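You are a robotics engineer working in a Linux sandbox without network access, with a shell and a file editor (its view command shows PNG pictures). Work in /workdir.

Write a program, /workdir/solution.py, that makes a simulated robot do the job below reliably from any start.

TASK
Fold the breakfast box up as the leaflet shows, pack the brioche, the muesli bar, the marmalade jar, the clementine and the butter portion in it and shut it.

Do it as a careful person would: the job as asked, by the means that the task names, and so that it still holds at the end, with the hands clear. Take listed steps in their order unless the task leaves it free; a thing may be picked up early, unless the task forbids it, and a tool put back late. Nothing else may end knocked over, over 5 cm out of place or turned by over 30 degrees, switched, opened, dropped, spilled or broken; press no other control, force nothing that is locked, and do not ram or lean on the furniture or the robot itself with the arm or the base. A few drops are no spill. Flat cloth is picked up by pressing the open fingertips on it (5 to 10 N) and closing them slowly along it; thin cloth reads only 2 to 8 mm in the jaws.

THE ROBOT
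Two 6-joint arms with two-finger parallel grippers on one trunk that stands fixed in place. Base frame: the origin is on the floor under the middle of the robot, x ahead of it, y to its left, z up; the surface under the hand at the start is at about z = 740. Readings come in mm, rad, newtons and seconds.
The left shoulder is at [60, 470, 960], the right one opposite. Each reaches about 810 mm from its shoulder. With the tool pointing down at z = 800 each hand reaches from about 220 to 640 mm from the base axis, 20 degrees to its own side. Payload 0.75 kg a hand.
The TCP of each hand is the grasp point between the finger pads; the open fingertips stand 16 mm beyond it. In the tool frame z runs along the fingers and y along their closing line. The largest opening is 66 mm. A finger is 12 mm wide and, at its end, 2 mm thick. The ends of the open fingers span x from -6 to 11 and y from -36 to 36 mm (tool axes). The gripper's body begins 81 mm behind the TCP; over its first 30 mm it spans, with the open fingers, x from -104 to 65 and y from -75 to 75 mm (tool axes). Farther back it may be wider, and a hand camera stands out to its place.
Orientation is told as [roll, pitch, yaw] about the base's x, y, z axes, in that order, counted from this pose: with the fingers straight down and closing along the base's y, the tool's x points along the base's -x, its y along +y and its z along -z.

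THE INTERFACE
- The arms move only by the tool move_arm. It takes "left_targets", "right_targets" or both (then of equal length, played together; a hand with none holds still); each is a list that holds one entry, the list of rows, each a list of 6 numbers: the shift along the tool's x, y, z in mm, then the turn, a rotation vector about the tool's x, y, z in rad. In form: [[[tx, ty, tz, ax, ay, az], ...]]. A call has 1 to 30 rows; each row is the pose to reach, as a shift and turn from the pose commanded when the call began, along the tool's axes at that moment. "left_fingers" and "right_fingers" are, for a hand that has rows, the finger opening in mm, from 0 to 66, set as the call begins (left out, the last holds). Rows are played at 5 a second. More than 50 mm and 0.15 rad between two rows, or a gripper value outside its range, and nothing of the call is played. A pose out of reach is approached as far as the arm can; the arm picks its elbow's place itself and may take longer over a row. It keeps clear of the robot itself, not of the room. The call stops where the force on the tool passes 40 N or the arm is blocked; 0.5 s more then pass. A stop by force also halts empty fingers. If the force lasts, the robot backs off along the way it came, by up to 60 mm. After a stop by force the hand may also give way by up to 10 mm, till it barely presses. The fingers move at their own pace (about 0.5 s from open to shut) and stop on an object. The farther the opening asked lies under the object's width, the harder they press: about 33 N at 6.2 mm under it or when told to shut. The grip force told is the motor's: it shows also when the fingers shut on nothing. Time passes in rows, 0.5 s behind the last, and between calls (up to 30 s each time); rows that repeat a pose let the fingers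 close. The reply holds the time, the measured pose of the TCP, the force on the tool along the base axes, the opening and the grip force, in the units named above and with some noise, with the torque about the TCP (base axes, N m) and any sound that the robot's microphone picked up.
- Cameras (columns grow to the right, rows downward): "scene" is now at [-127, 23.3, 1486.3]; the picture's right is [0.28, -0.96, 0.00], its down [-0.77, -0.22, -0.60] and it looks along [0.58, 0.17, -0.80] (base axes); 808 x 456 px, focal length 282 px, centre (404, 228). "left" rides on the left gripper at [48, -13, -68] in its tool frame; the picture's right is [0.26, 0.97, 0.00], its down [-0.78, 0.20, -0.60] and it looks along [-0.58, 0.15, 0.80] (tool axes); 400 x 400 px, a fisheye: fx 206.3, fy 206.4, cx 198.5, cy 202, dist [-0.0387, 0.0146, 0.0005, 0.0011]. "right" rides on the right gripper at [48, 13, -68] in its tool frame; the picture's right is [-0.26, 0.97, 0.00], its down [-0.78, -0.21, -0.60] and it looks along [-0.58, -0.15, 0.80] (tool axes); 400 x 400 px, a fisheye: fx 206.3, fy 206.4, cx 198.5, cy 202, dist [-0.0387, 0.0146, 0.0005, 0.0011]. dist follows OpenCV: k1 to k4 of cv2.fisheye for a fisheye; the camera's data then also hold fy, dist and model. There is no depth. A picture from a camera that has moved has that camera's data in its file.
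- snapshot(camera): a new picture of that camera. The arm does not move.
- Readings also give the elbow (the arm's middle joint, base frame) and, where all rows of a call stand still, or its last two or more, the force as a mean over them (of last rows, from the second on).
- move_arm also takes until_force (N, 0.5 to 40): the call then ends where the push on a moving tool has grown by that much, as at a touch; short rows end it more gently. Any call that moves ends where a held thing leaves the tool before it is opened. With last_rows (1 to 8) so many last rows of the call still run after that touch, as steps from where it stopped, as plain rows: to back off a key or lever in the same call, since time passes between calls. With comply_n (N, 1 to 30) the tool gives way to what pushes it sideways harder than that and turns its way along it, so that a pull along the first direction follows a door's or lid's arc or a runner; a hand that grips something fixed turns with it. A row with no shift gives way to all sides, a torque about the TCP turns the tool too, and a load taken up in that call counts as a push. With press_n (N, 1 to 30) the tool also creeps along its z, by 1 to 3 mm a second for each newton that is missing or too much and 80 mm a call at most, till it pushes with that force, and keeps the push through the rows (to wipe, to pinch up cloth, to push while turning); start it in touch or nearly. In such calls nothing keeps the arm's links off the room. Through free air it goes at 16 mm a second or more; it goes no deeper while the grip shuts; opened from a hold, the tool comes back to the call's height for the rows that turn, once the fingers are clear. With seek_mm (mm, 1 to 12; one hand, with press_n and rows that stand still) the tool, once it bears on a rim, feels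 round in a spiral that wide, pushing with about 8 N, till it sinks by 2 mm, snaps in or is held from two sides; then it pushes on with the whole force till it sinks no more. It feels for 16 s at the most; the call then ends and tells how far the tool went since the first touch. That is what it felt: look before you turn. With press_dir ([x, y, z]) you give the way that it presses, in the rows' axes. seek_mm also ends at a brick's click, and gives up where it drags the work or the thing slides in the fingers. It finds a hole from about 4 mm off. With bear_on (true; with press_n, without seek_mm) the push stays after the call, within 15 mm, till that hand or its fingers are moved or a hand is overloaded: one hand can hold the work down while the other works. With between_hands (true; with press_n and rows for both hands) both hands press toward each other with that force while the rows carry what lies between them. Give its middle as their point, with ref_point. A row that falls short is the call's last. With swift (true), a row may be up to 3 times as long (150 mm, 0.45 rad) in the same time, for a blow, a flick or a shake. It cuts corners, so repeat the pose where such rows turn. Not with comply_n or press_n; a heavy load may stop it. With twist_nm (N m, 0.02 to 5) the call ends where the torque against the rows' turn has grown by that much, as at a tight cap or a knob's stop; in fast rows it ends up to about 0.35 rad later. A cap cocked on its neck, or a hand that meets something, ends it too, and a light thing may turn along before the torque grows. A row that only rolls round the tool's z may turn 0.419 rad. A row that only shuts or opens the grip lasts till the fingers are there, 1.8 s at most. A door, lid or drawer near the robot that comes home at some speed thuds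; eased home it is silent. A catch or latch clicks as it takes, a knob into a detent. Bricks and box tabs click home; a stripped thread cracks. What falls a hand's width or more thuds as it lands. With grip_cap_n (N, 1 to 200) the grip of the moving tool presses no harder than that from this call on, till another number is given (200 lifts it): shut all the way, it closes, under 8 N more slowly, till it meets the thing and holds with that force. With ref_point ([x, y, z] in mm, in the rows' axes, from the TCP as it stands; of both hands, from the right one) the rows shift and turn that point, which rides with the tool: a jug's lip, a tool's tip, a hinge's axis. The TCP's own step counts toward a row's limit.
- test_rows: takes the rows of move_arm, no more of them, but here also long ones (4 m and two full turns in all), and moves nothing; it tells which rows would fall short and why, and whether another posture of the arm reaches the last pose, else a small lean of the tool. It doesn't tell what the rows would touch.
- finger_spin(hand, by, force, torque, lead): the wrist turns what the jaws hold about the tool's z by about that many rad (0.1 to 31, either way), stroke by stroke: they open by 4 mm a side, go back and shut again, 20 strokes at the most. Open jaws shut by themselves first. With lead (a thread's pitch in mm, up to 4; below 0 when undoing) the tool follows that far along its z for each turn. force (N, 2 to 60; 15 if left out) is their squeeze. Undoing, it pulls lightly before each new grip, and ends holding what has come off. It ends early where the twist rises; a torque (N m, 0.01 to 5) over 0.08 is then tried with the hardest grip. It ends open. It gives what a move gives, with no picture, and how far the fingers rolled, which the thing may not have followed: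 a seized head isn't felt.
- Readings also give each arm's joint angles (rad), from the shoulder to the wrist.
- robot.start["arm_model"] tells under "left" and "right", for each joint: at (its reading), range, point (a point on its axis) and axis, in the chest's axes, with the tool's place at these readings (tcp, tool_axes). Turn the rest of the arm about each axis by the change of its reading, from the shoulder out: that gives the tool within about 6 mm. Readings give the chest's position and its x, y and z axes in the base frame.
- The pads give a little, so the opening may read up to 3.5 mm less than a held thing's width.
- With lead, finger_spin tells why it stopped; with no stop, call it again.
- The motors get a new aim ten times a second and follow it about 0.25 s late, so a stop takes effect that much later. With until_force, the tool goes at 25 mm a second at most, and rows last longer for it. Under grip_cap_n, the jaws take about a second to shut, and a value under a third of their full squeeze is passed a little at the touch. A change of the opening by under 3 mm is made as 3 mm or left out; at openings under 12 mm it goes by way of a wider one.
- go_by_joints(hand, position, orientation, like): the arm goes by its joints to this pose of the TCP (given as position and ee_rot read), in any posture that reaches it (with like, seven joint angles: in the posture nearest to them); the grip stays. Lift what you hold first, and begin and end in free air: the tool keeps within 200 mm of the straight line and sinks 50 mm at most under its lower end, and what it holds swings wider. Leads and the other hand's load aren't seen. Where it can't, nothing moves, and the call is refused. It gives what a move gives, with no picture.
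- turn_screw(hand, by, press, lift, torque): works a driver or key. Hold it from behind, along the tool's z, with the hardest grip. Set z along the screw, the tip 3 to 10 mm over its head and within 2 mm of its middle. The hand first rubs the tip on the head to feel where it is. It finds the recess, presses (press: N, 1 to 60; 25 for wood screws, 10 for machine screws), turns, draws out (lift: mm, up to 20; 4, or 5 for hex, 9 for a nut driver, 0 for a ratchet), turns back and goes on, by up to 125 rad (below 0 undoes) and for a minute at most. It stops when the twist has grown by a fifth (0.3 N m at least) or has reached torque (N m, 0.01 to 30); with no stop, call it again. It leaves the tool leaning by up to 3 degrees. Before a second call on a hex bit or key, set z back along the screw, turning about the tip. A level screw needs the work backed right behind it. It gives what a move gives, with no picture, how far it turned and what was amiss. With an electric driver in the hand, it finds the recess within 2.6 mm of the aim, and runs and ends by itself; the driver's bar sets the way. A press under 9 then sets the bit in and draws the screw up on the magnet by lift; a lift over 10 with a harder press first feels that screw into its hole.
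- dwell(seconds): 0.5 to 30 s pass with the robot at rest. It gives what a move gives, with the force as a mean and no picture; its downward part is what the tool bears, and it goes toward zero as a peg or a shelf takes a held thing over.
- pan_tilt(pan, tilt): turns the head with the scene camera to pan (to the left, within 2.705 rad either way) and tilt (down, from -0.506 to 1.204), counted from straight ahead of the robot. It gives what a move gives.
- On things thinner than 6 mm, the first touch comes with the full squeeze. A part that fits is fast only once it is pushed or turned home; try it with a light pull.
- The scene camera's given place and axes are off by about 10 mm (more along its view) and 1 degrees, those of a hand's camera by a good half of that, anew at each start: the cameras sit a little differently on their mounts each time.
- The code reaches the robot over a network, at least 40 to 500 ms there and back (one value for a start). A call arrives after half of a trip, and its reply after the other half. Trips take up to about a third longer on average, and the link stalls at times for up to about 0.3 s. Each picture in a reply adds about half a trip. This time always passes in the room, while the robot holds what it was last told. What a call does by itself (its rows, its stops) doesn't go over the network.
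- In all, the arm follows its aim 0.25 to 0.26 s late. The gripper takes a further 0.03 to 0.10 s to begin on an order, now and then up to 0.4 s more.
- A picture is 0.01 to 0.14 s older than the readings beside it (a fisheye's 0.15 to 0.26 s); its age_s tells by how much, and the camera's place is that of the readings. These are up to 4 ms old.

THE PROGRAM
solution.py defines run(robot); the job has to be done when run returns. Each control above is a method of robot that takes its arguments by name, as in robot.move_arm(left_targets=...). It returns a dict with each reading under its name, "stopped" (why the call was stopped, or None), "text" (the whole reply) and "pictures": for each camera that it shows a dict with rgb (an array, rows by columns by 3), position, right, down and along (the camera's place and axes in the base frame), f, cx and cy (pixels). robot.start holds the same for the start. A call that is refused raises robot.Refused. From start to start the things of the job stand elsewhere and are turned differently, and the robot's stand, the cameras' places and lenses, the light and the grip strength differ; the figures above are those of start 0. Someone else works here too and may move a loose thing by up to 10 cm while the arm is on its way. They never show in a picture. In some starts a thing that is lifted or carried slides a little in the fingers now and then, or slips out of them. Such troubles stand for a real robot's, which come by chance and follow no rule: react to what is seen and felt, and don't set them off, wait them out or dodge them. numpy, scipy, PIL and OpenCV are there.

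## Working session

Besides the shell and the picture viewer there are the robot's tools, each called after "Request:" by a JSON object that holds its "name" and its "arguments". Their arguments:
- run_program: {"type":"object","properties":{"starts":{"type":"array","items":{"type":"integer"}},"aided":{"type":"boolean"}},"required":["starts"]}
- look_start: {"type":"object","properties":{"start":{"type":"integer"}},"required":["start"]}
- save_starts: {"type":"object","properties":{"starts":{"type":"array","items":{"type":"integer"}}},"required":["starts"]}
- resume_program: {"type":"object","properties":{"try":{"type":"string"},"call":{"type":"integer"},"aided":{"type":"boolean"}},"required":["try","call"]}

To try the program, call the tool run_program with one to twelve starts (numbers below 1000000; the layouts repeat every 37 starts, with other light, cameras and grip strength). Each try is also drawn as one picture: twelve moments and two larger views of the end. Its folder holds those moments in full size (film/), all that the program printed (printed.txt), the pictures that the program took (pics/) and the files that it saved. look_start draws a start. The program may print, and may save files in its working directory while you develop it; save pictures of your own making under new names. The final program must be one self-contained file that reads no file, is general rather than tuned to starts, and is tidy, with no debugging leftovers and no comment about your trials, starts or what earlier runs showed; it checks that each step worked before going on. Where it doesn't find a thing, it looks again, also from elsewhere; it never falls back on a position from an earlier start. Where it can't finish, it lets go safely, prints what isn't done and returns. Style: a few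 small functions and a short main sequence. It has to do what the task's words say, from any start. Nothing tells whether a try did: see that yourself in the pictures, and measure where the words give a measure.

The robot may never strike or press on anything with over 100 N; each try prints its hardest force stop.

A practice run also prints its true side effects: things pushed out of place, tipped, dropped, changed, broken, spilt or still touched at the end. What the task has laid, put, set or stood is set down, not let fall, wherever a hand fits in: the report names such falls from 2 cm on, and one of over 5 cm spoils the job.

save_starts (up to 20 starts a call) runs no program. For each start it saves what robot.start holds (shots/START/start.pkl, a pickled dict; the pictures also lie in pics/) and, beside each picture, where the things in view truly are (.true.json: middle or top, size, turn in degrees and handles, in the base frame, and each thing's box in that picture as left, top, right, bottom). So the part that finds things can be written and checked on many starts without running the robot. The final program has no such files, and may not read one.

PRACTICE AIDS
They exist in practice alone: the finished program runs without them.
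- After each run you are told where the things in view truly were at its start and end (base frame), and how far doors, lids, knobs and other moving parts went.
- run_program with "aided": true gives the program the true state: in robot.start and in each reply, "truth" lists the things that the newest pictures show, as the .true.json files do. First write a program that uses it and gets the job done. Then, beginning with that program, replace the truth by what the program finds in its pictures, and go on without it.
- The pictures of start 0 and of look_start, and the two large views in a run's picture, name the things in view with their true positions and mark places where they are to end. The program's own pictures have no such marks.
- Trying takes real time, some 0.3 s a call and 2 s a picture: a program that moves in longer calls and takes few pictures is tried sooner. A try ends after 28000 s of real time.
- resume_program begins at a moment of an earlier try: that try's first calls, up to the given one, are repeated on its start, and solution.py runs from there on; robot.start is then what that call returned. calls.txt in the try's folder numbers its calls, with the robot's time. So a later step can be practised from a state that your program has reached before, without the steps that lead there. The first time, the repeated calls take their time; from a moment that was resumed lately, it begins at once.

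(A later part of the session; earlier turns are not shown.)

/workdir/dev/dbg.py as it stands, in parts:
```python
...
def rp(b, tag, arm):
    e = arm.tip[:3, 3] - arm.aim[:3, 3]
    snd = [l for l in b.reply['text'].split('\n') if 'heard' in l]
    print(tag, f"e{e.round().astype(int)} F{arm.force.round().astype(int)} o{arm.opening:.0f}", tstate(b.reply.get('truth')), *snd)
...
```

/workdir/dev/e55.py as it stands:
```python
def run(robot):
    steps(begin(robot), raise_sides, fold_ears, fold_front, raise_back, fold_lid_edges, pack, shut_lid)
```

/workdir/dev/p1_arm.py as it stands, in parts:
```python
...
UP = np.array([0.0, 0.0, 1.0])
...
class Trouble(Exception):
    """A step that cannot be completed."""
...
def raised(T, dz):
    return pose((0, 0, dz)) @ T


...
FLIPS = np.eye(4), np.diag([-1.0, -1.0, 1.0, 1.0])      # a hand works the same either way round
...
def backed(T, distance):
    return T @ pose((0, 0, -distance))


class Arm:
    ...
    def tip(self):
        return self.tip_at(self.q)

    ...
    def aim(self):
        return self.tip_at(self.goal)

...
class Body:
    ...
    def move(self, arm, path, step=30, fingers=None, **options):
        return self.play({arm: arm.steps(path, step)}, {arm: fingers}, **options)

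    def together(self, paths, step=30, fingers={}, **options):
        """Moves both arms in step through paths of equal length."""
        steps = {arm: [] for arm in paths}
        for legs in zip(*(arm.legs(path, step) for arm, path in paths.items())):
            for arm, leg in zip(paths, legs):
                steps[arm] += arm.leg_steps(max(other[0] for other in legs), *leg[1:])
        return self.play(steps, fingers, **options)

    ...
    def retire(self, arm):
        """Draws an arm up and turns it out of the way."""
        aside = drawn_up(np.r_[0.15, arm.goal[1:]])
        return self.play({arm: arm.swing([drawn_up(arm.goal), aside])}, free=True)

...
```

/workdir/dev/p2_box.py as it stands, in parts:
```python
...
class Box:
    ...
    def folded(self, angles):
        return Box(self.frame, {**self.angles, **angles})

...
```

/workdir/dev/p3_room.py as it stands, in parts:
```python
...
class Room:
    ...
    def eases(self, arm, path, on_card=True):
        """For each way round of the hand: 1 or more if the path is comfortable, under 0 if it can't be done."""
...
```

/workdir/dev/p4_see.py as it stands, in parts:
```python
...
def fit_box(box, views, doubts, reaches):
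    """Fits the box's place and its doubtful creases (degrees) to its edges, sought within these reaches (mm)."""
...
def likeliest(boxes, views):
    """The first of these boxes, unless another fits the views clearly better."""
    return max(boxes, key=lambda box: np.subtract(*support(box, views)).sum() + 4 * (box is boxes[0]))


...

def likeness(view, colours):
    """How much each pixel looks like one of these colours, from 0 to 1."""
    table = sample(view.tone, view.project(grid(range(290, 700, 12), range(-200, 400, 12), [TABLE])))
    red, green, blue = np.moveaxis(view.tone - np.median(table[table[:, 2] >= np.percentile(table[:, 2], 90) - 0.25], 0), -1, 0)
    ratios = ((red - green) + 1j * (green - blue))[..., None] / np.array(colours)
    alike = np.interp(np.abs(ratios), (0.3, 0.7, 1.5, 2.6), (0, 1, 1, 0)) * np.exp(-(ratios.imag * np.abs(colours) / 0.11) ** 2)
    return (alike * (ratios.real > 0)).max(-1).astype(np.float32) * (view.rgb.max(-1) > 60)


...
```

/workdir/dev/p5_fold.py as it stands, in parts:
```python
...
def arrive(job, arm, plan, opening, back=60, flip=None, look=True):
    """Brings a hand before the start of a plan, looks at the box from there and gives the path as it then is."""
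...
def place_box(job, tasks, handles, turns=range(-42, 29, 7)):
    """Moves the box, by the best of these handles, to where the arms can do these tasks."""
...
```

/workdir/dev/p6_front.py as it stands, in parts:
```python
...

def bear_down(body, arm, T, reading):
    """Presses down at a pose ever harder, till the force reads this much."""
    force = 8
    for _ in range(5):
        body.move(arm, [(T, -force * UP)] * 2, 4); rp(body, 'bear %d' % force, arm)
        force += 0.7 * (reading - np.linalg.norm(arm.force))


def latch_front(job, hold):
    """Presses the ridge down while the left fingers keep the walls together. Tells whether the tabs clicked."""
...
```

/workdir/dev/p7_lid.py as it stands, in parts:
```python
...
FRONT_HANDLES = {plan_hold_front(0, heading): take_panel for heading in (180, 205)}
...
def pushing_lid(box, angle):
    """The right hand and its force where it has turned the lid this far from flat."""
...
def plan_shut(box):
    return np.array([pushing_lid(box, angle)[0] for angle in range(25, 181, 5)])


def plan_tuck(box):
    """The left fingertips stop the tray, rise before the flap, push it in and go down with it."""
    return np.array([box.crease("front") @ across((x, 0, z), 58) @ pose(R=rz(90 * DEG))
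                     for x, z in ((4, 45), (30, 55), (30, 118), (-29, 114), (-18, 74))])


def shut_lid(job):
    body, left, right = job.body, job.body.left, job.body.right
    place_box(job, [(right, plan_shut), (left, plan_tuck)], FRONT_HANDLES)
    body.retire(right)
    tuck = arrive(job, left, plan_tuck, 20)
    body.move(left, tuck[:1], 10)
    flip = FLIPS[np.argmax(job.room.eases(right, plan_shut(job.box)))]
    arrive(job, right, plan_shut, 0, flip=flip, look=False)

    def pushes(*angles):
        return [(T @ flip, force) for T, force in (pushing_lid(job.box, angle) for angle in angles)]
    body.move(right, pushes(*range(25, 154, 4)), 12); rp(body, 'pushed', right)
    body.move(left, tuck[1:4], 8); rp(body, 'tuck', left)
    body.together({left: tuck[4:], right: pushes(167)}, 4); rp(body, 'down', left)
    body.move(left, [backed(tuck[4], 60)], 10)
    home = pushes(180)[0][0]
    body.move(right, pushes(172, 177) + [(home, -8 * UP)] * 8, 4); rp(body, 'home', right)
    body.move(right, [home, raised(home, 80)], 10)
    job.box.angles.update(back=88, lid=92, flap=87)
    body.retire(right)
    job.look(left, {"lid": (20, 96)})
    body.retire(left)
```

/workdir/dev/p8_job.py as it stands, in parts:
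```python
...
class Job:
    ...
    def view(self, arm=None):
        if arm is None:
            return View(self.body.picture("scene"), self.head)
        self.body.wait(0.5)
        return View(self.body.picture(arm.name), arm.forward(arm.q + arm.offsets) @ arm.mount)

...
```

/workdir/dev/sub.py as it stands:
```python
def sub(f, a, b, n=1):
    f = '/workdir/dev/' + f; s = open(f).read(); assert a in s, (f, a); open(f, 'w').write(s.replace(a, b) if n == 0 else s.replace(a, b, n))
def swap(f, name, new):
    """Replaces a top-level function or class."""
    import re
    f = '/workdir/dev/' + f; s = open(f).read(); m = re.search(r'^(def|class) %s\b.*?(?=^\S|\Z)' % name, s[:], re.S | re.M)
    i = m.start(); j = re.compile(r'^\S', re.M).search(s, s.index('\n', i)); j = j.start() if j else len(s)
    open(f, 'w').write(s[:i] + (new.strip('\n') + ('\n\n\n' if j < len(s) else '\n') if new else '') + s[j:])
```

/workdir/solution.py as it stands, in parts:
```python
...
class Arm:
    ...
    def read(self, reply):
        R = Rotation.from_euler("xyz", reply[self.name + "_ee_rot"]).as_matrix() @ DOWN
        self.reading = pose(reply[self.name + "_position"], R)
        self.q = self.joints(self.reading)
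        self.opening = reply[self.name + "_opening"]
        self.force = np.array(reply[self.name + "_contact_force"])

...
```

```bash
cd /workdir && python - <<'EOF'
import sys; sys.path.insert(0, 'dev')
from sub import *
swap('p6_front.py', 'bear_down', '''def bear_down(body, arm, T, reading):
    """Presses down at a pose ever harder, till the force reads this much."""
    force = 8
    for _ in range(6):
        if not body.move(arm, [(T, -force * UP)] * 2, 4):
            return
        rp(body, 'bear %d' % force, arm)
        force += np.clip(0.6 * (reading - np.linalg.norm(arm.force)), 0, 12)
''')
f = 'p7_lid.py'
sub(f, "for x, z in ((4, 45), (30, 55), (30, 118), (-29, 114), (-18, 74))])", "for x, z in ((4, 45), (30, 55), (30, 118), (0, 113), (-29, 102), (-21, 74))])")
swap(f, 'shut_lid', '''def push_lid(job):
    """The right hand pushes the lid over, and the left one tucks the flap in as it comes down."""
    body, left, right = job.body, job.body.left, job.body.right
    tuck = arrive(job, left, plan_tuck, 20)
    body.move(left, tuck[:1], 10)
    flip = FLIPS[np.argmax(job.room.eases(right, plan_shut(job.box)))]
    arrive(job, right, plan_shut, 0, flip=flip, look=False)

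    def pushes(*angles):
        return [(T @ flip, force) for T, force in (pushing_lid(job.box, angle) for angle in angles)]
    body.move(right, pushes(*range(25, 154, 4)), 12); rp(body, 'pushed', right)
    body.move(left, tuck[1:-1], 8); rp(body, 'tuck', left)
    body.together({left: tuck[-1:], right: pushes(167)}, 4); rp(body, 'down', left)
    body.move(left, [backed(tuck[-1], 60)], 10)
    if body.move(right, pushes(170), 4) and right.tip[2, 3] < right.aim[2, 3] + 2:
        rp(body, 'entered', right)
        home = pushes(180)[0][0]
        body.move(right, pushes(177) + [(home, -8 * UP)] * 8, 4)
    rp(body, 'home', right)
    body.move(right, [right.aim, raised(right.aim, 80)], 10)


def shut_lid(job):
    body = job.body
    for _ in range(4):
        place_box(job, [(body.right, plan_shut), (body.left, plan_tuck)], FRONT_HANDLES)
        body.retire(body.right)
        push_lid(job)
        body.retire(body.right)
        body.retire(body.left)
        job.box = track_lid(job.box, job.view()); print('lid', job.box.angles['back'], job.box.angles['lid'])
        if job.box.angles["lid"] > 85:
            return
    raise Trouble("the lid doesn't stay shut")
''')
sub('p4_see.py', '''def likeness(view, colours):''', '''def track_lid(box, view):
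    """The box as the head sees it when its lid may be shut, ajar or sprung open."""
    box = fit_box(box.folded({"back": 88, "lid": 92, "flap": 82}), [view], {}, (12, 6, 3))
    lids = [(88, 76)] + [(back, lid) for back in range(30, 64, 3) for lid in range(28, 64, 3)]
    return likeliest([box] + [box.folded({"back": back, "lid": lid}) for back, lid in lids], [view])


def likeness(view, colours):''')
EOF
cat dev/p7b_pack.py; for s in 4; do awk '/^== pack/{p=1} /^== shut_lid/{p=0} p{print}' runs/104_start$s/log.txt | sed -E 's/box\[[0-9, -]*\] -?[0-9]+ t[0-9]//' | cut -c1-130; done
```

```text
# ---------------------------------------------------------------- packing

FINGER = ((0, 2, -6, 6), (-12, 7, -10, 8), (-24, 12, -15, 10), (-39, 19, -21, 12), (-55, 24, -26, 14))   # z, thickness, x from, to


def grasps(food):
    """Hands that grip a food, in its frame, the widths that they grip and how awkward they are."""
    yaws = range(0, 180, 15) if food.round else (0, 90) if food.slab[0] < 50 else (0,)
    ways = grid(yaws, range(-42, 43, 6), [0] if food.round else (-14, -7, 0, 7, 14))
    widths = np.where(ways[:, 0] == 90, *food.slab[:2])
    heights = np.maximum(food.grip_height, 3 + (widths / 2 + 6) * np.abs(ways[:, 2]) * DEG)
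    hands = [pose(UP * (z + 8), Rotation.from_euler("ZYX", way * DEG).as_matrix() @ DOWN) for way, z in zip(ways, heights)]
    return backed(np.array(hands), -8), widths, np.abs(ways[:, 1]) / 150 + np.abs(ways[:, 2]) / 40


def tray_gap(box, points):
    """How far points lie outside the space between the walls, with the back wall still leaning out."""
    return slab_gap(apply(inv(box.frame), points) + (0, 12, 0), 200, 200, np.inf, 2)


def handling(job, arm, food, frames, hands, widths, awkwardness):
    """How well an arm can hold a food at each of these frames, for each way round of the hand and each grasp."""
    poses, others = frames[:, None] @ hands, [other for other in job.room.food if other is not food]
    fingers = np.array([[(x, s * (width / 2 + 4 + y), z, 1) for z, thickness, *xs in FINGER for x in xs
                         for y in (0, thickness) for s in (-1, 1)] + list(HAND.T) for width in widths])
    scores = []
    for flip, ease in zip(FLIPS, job.room.eases(arm, np.stack([raised(poses, 40), poses], -3), False)):
        points = fingers @ np.swapaxes((poses @ flip)[..., :3, :], -1, -2)
        gap = tray_gap(job.box, points)
        gap = np.maximum(np.where(tray_gap(job.box, poses[..., None, :3, 3]) < 0, -gap, gap - 10), points[..., 2] - TABLE - 62)
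        gap = np.minimum(gap, nearest(others, points)).min(-1)
        scores.append(np.minimum(np.minimum(ease * 1.5, 1 - awkwardness), 0.6 + 0.4 * np.tanh(gap / 8) - awkwardness / 2))
    return np.array(scores)


def best_transfer(job, food, arms, targets):
    """The best way to take a food to one of these frames: score, arm, grasp, width and frame."""
    hands, widths, _ = ways = grasps(food)
    scores = np.array([handling(job, arm, food, np.array([food.frame, *targets]), *ways) for arm in arms])
    scores = np.minimum(scores[:, :, :1], scores[:, :, 1:]) + 0.1 * (scores[:, :, :1] + scores[:, :, 1:])
    arm, flip, target, grasp = best = np.unravel_index(scores.argmax(), scores.shape)
    return scores[best], arms[arm], hands[grasp] @ FLIPS[flip], widths[grasp], targets[target]


def slots(job, food):
    x, y, angle = food.slot
    return [job.box.frame @ pose((x, y, CARD), rz((angle + a) * DEG)) for a in range(0, 360, 30 if food.round else 180)]


def stopovers(job, food):
    """Free places on the table from which the right hand can take a food on to the box."""
    places = grid(range(280, 451, 20), range(-120, 121, 20), range(0, 360, 30))
    outline = spread(places, grid(*(np.linspace(-side / 2, side / 2, 4) for side in food.slab[:2]), [5]))
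    gap = np.minimum(tray_gap(job.box, outline) - 10, nearest([other for other in job.room.food if other is not food], outline))
    gap = np.minimum(gap, apply(inv(job.room.table), outline)[..., 0]).min(1)
    upright = np.array([pose(UP * food.grip_height, DOWN)]), [food.slab[1]], 0
    left, right = (handling(job, arm, food, lying(places), *upright).max((0, 2)) for arm in job.body.arms)
    return list(lying(places)[np.argsort(np.min([left + 0.3, right, gap / 15], 0) + gap / 1000)[-24:]])


def plan_transfer(job, food, arms):
    """Like best_transfer: to the box if that can be done, else to a stopover."""
    direct = best_transfer(job, food, arms, slots(job, food))
    return (direct[0] + 2, *direct[1:]) if direct[0] > (0.1 if food.fetched else 0.55) else best_transfer(job, food, arms, stopovers(job, food))


def rake(job, food):
    """Draws a food that no hand can grip toward the nearer shoulder, with the open fingers as a fork."""
    body, middle = job.body, food.frame[:3, 3]
    arm = min(body.arms, key=lambda arm: np.linalg.norm(middle - arm.shoulder))
    way = unit((middle - arm.shoulder) * (1, 1, 0))
    beyond = np.abs(way @ food.frame[:3, :2]) @ food.slab[:2] / 2 + food.slab[2] + 10
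    start, end = (reaching(arm, middle + way * d + 7 * UP, 42) for d in (beyond, -40))
    flip = FLIPS[np.argmax(job.room.eases(arm, np.array([start, end])))]
    body.travel(arm, raised(start, 60) @ flip, food.slab[0] / 2)
    body.move(arm, [T @ flip for T in (start, end, pose(way * 10) @ end, raised(end, 70))], 8)
    body.retire(arm)


def carry(job, arm, food, start, end):
    """Carries a gripped food, no higher than it has to go. Tells whether it is still in the fingers."""
    line, others = np.linspace(start[:3, 3], end[:3, 3], 16), [other for other in job.room.food if other is not food]
    reach = food.slab[0] / 2 + 30
    height = 75 if tray_gap(job.box, line).min() < reach else 50 if nearest(others, line).min() < reach else 15
    turns = [arm.tip_at(q)[:3, :3] for q in np.linspace(*(arm.joints_for(raised(T, height)) for T in (start, end)), 16)]
    way = [pose(p + UP * height, R) for p, R in zip(line, turns)]
    held, before = arm.opening - 12, job.box.frame
    if not job.body.move(arm, way, 12, free=True, holding=True):
        return False
    if tray_gap(job.box, line[-1]) < 0:
        job.look(arm)
        end = job.box.frame @ inv(before) @ end
    return job.body.move(arm, [raised(end, height), raised(end, 6), end], 6, holding=True) and arm.opening > held


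def transfer(job, food, arm):
    """Takes a food to the box or to a stopover, unless it turns out to lie elsewhere."""
    body, others = job.body, [other for other in job.room.loose if other is not food]
    for _ in range(3):
        _, _, hand, width, _ = plan_transfer(job, food, [arm])
        body.travel(arm, raised(food.frame @ hand, 80), 66)
        expected = food.frame[:3, 3]
        if not job.seek(food, job.view(arm), others, expected[:2], 120):
            return
        if np.linalg.norm(food.frame[:3, 3] - expected) < 25:
            break
    score, _, hand, width, target = plan_transfer(job, food, [arm]); print(food.name, arm.name, '%.2f' % score, place_of(target).round(), 'tilt %.0f' % (np.arccos(-hand[2, 2]) / DEG))
    if score < 0.1:
        return
    start, end = food.frame @ hand, target @ hand
    body.play({arm: arm.swing([arm.joints_for(raised(start, 70))])}, {arm: min(66, width + 18)}, True)
    body.move(arm, [raised(start, 12), start], 6)
    body.grip(arm, 0, food.squeeze, 10); fp(job, 'grip', arm, food)
    if arm.opening > width - 18 and carry(job, arm, food, start, raised(end @ inv(start) @ arm.tip, 1.5)):
        food.frame, food.fetched, food.packed = target, True, score > 2
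    fp(job, 'set', arm, food)
    body.move(arm, [arm.aim] * 3 + [raised(arm.aim, 80)], 8, min(66, arm.opening + 10), grip_cap_n=200)


def plan_corners(box):
    return np.array([box.frame @ pose((x, y, 10), rz(45 * DEG) @ DOWN) for x, y in ((60, -50), (60, 50), (-40, 50), (-60, 190))])


def pack(job):
    body = job.body
    place_box(job, [(body.right, plan_corners)], FRONT_HANDLES)
    body.retire(body.right)
    for _ in range(24):
        job.box = track(job.box, [job.view()], {})
        plans = {food: plan_transfer(job, food, body.arms) for food in job.locate_food(job.overviews())}
        if not plans:
            break
        food = max(plans, key=lambda food: plans[food][0] - tray_gap(job.box, food.frame[:3, 3]) / 1000)
        score, arm, *_ = plans[food]
        if score < 0.1:
            rake(job, food)
        else:
            transfer(job, food, arm)
            body.retire(arm)
        if not job.room.loose:
            return
    raise Trouble("not packed: " + ", ".join(food.name for food in job.room.loose))
== pack 526 t=1296
frame [ 395. -140.    7.] foot 2.1 [1.1, 3.3] 0s
  look 531  back=29  ERR [-1.5 -0.7 -0.2] {'near back ear': (83, 86)}
  look 538  top=83 inner=96  ERR [-0.7  0.1 -0.1] {'near back ear': (83, 86)}
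frame [ 394. -143.    7.] foot 2.1 [1.2, 3.3] 0s
  food 541 butt S 0.50 [-2.3  0.2 15. ]
  food 545 butt H 0.79 [-2.8  3.6  0.2]
butter portion left 1.20 [300.  60.   0.] tilt 0
grip hand[ 5. -1. -4.] box[191. 268.   8.] yaw-11 tilt0 g3.6 e[ 3  1 -2] F[ 5 -3  1] o42  
set hand[ 3. -1. -2.] box[-62. 212.   8.] yaw-7 tilt0 g4.0 e[3 4 0] F[-2  4  4] o42  
  food 559 butt H 0.73 [-2.1  1.5 -0.9]
butter portion right 3.19 [ 462. -171.  -83.] tilt 0
grip hand[-20.   1.  -8.] box[-68. 192.   8.] yaw-6 tilt0 g3.5 e[-2 -1 -7] F[-2  0  2] o42  
  look 568   ERR [ 0.6  0.5 -0.1] {'near back ear': (83, 86)}
set hand[-22.  -0.  -7.] box[ 40. -36.  11.] yaw-88 tilt0 g3.6 e[0 1 0] F[1 1 3] o42  
  food 577 brio H 0.54 [-1.6 -1.3 -1.8]
brioche left 1.20 [280.  60. -90.] tilt 0
grip hand[ 2.  1. -7.] box[-23. 349.  17.] yaw65 tilt0 g5.4 e[ 1  0 -1] F[ 0 -1  3] o52  
set hand[-2. -1. -5.] box[-86. 214.  17.] yaw84 tilt1 g5.0 e[3 0 0] F[ 0 -2  3] o52  
  food 591 brio H 0.45 [ 1.2 -3.7  2.9]
brioche right 2.98 [ 383. -201.    7.] tilt 7
grip hand[  7.   1. -12.] box[-82. 215.  17.] yaw87 tilt0 g3.4 e[ 2 -3 -6] F[0 2 4] o50  
  look 599   ERR [ 0.9  0.4 -0.2] {'near back ear': (83, 86)}
set hand[  8.   1. -12.] box[-22. -57.  22.] yaw0 tilt3 g3.4 e[ 1 -1  1] F[0 1 5] o50  
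  food 608 mues H 0.52 [-1.1  3.6  2.9]
muesli bar left 1.20 [280.  60.  90.] tilt 0
grip hand[ 3. -1. -4.] box[ 83. 434.   9.] yaw68 tilt0 g4.2 e[ 0  1 -1] F[0 0 2] o33  
set hand[ 3. -0. -2.] box[-88. 210.   9.] yaw81 tilt0 g4.3 e[2 0 1] F[-2  1  5] o33  
  food 621 mues H 0.49 [1.3 2.7 0.8]
muesli bar right 2.85 [ 388. -140. -173.] tilt 0
grip hand[-1. -1. -9.] box[-85. 210.   9.] yaw82 tilt0 g4.0 e[ 1 -4 -6] F[ -4 -10   1] o33  
  look 629   ERR [-0.3  0.1 -0. ] {'near back ear': (83, 86)}
set hand[ 0. -0. -8.] box[-3.  1. 13.] yaw-0 tilt2 g4.0 e[ 0 -1  0] F[1 0 3] o33  
  food 638 marm H 0.97 [-2.3  3.6  0. ]
marmalade jar left 1.20 [300.  60.   0.] tilt 0
grip hand[ -5.   1. -10.] box[254. 401.  20.] yaw-65 tilt0 g6.8 e[-2  0 -3] F[-6  2  2] o40  
set hand[-1.  1. -7.] box[-68. 209.  20.] yaw-64 tilt0 g7.1 e[ 1 -1  1] F[-1  1  5] o40  
  food 652 marm H 0.97 [-0.4 -0.2  0. ]
marmalade jar right 3.13 [430. -87.   7.] tilt 0
grip hand[ 1.  0. -9.] box[-68. 207.  20.] yaw-64 tilt0 g9.4 e[ 1 -1 -3] F[ 0 -1  2] o39  
  look 660   ERR [ 0.2  0.7 -0.2] {'near': (86, 89), 'near back ear': (83, 86)}
set hand[ 0. -0. -8.] box[43. 47. 23.] yaw-57 tilt0 g9.8 e[ 0 -1 -1] F[-2 -2  5] o39  
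  food 669 clem H 0.64 [-1.4  4.2  0. ]
clementine left 0.96 [340.  40. -60.] tilt 30
grip hand[ 1. -1. -7.] box[335. 320.  19.] yaw-75 tilt0 g4.4 e[ 2 -3  1] F[ 6 -2  1] o48  
set hand[-5. -1. -7.] box[-32. 186.  19.] yaw45 tilt0 g4.3 e[0 1 1] F[-4  6  6] o48  
  food 682 clem H 0.49 [ 0.5 -0.6  0. ]
clementine right 3.07 [345. -95.   7.] tilt 0
grip hand[  3.   0. -12.] box[-30. 185.  19.] yaw45 tilt1 g4.6 e[ 1 -2 -4] F[-2 -6  3] o49  
  look 689   ERR [-0.   1.7 -0.1] {'near back ear': (83, 86)}
set hand[  2.  -0. -12.] box[-41.  49.  22.] yaw52 tilt1 g5.3 e[ 1 -1 -1] F[0 1 3] o49  
```

```bash
cd /workdir && grep -hE '^grip' runs/104_start*/log.txt runs/10[23]*/log.txt | sed -E 's/.* (g[0-9.]+) .* (o[0-9]+).*/\2 \1/' | sort | tr '\n' ';'; ./mk dev/e55.py && python -c "import ast;ast.parse(open('solution.py').read())"
```

```text
o0 g0.1;o32 g3.5;o32 g4.8;o33 g2.9;o33 g3.2;o33 g3.4;o33 g3.4;o33 g3.5;o33 g3.9;o33 g3.9;o33 g4.0;o33 g4.2;o33 g4.9;o33 g6.8;o36 g2.2;o39 g5.6;o39 g6.0;o39 g6.4;o39 g7.5;o39 g8.0;o39 g8.3;o39 g9.2;o39 g9.4;o40 g6.8;o42 g3.2;o42 g3.5;o42 g3.6;o42 g3.9;o42 g4.0;o42 g4.9;o47 g4.2;o47 g4.2;o47 g4.5;o47 g5.2;o48 g1.9;o48 g4.4;o49 g2.8;o49 g4.6;o49 g6.5;o50 g2.2;o50 g3.4;o50 g3.6;o50 g3.9;o50 g4.0;o50 g4.1;o50 g4.3;o50 g4.9;o51 g2.7;o51 g2.9;o51 g3.0;o51 g3.0;o51 g3.4;o51 g3.6;o51 g3.7;o51 g3.7;o51 g3.8;o51 g3.9;o51 g4.1;o51 g4.2;o51 g4.2;o51 g4.3;o51 g5.7;o51 g5.7;o52 g2.0;o52 g5.1;o52 g5.4;
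```

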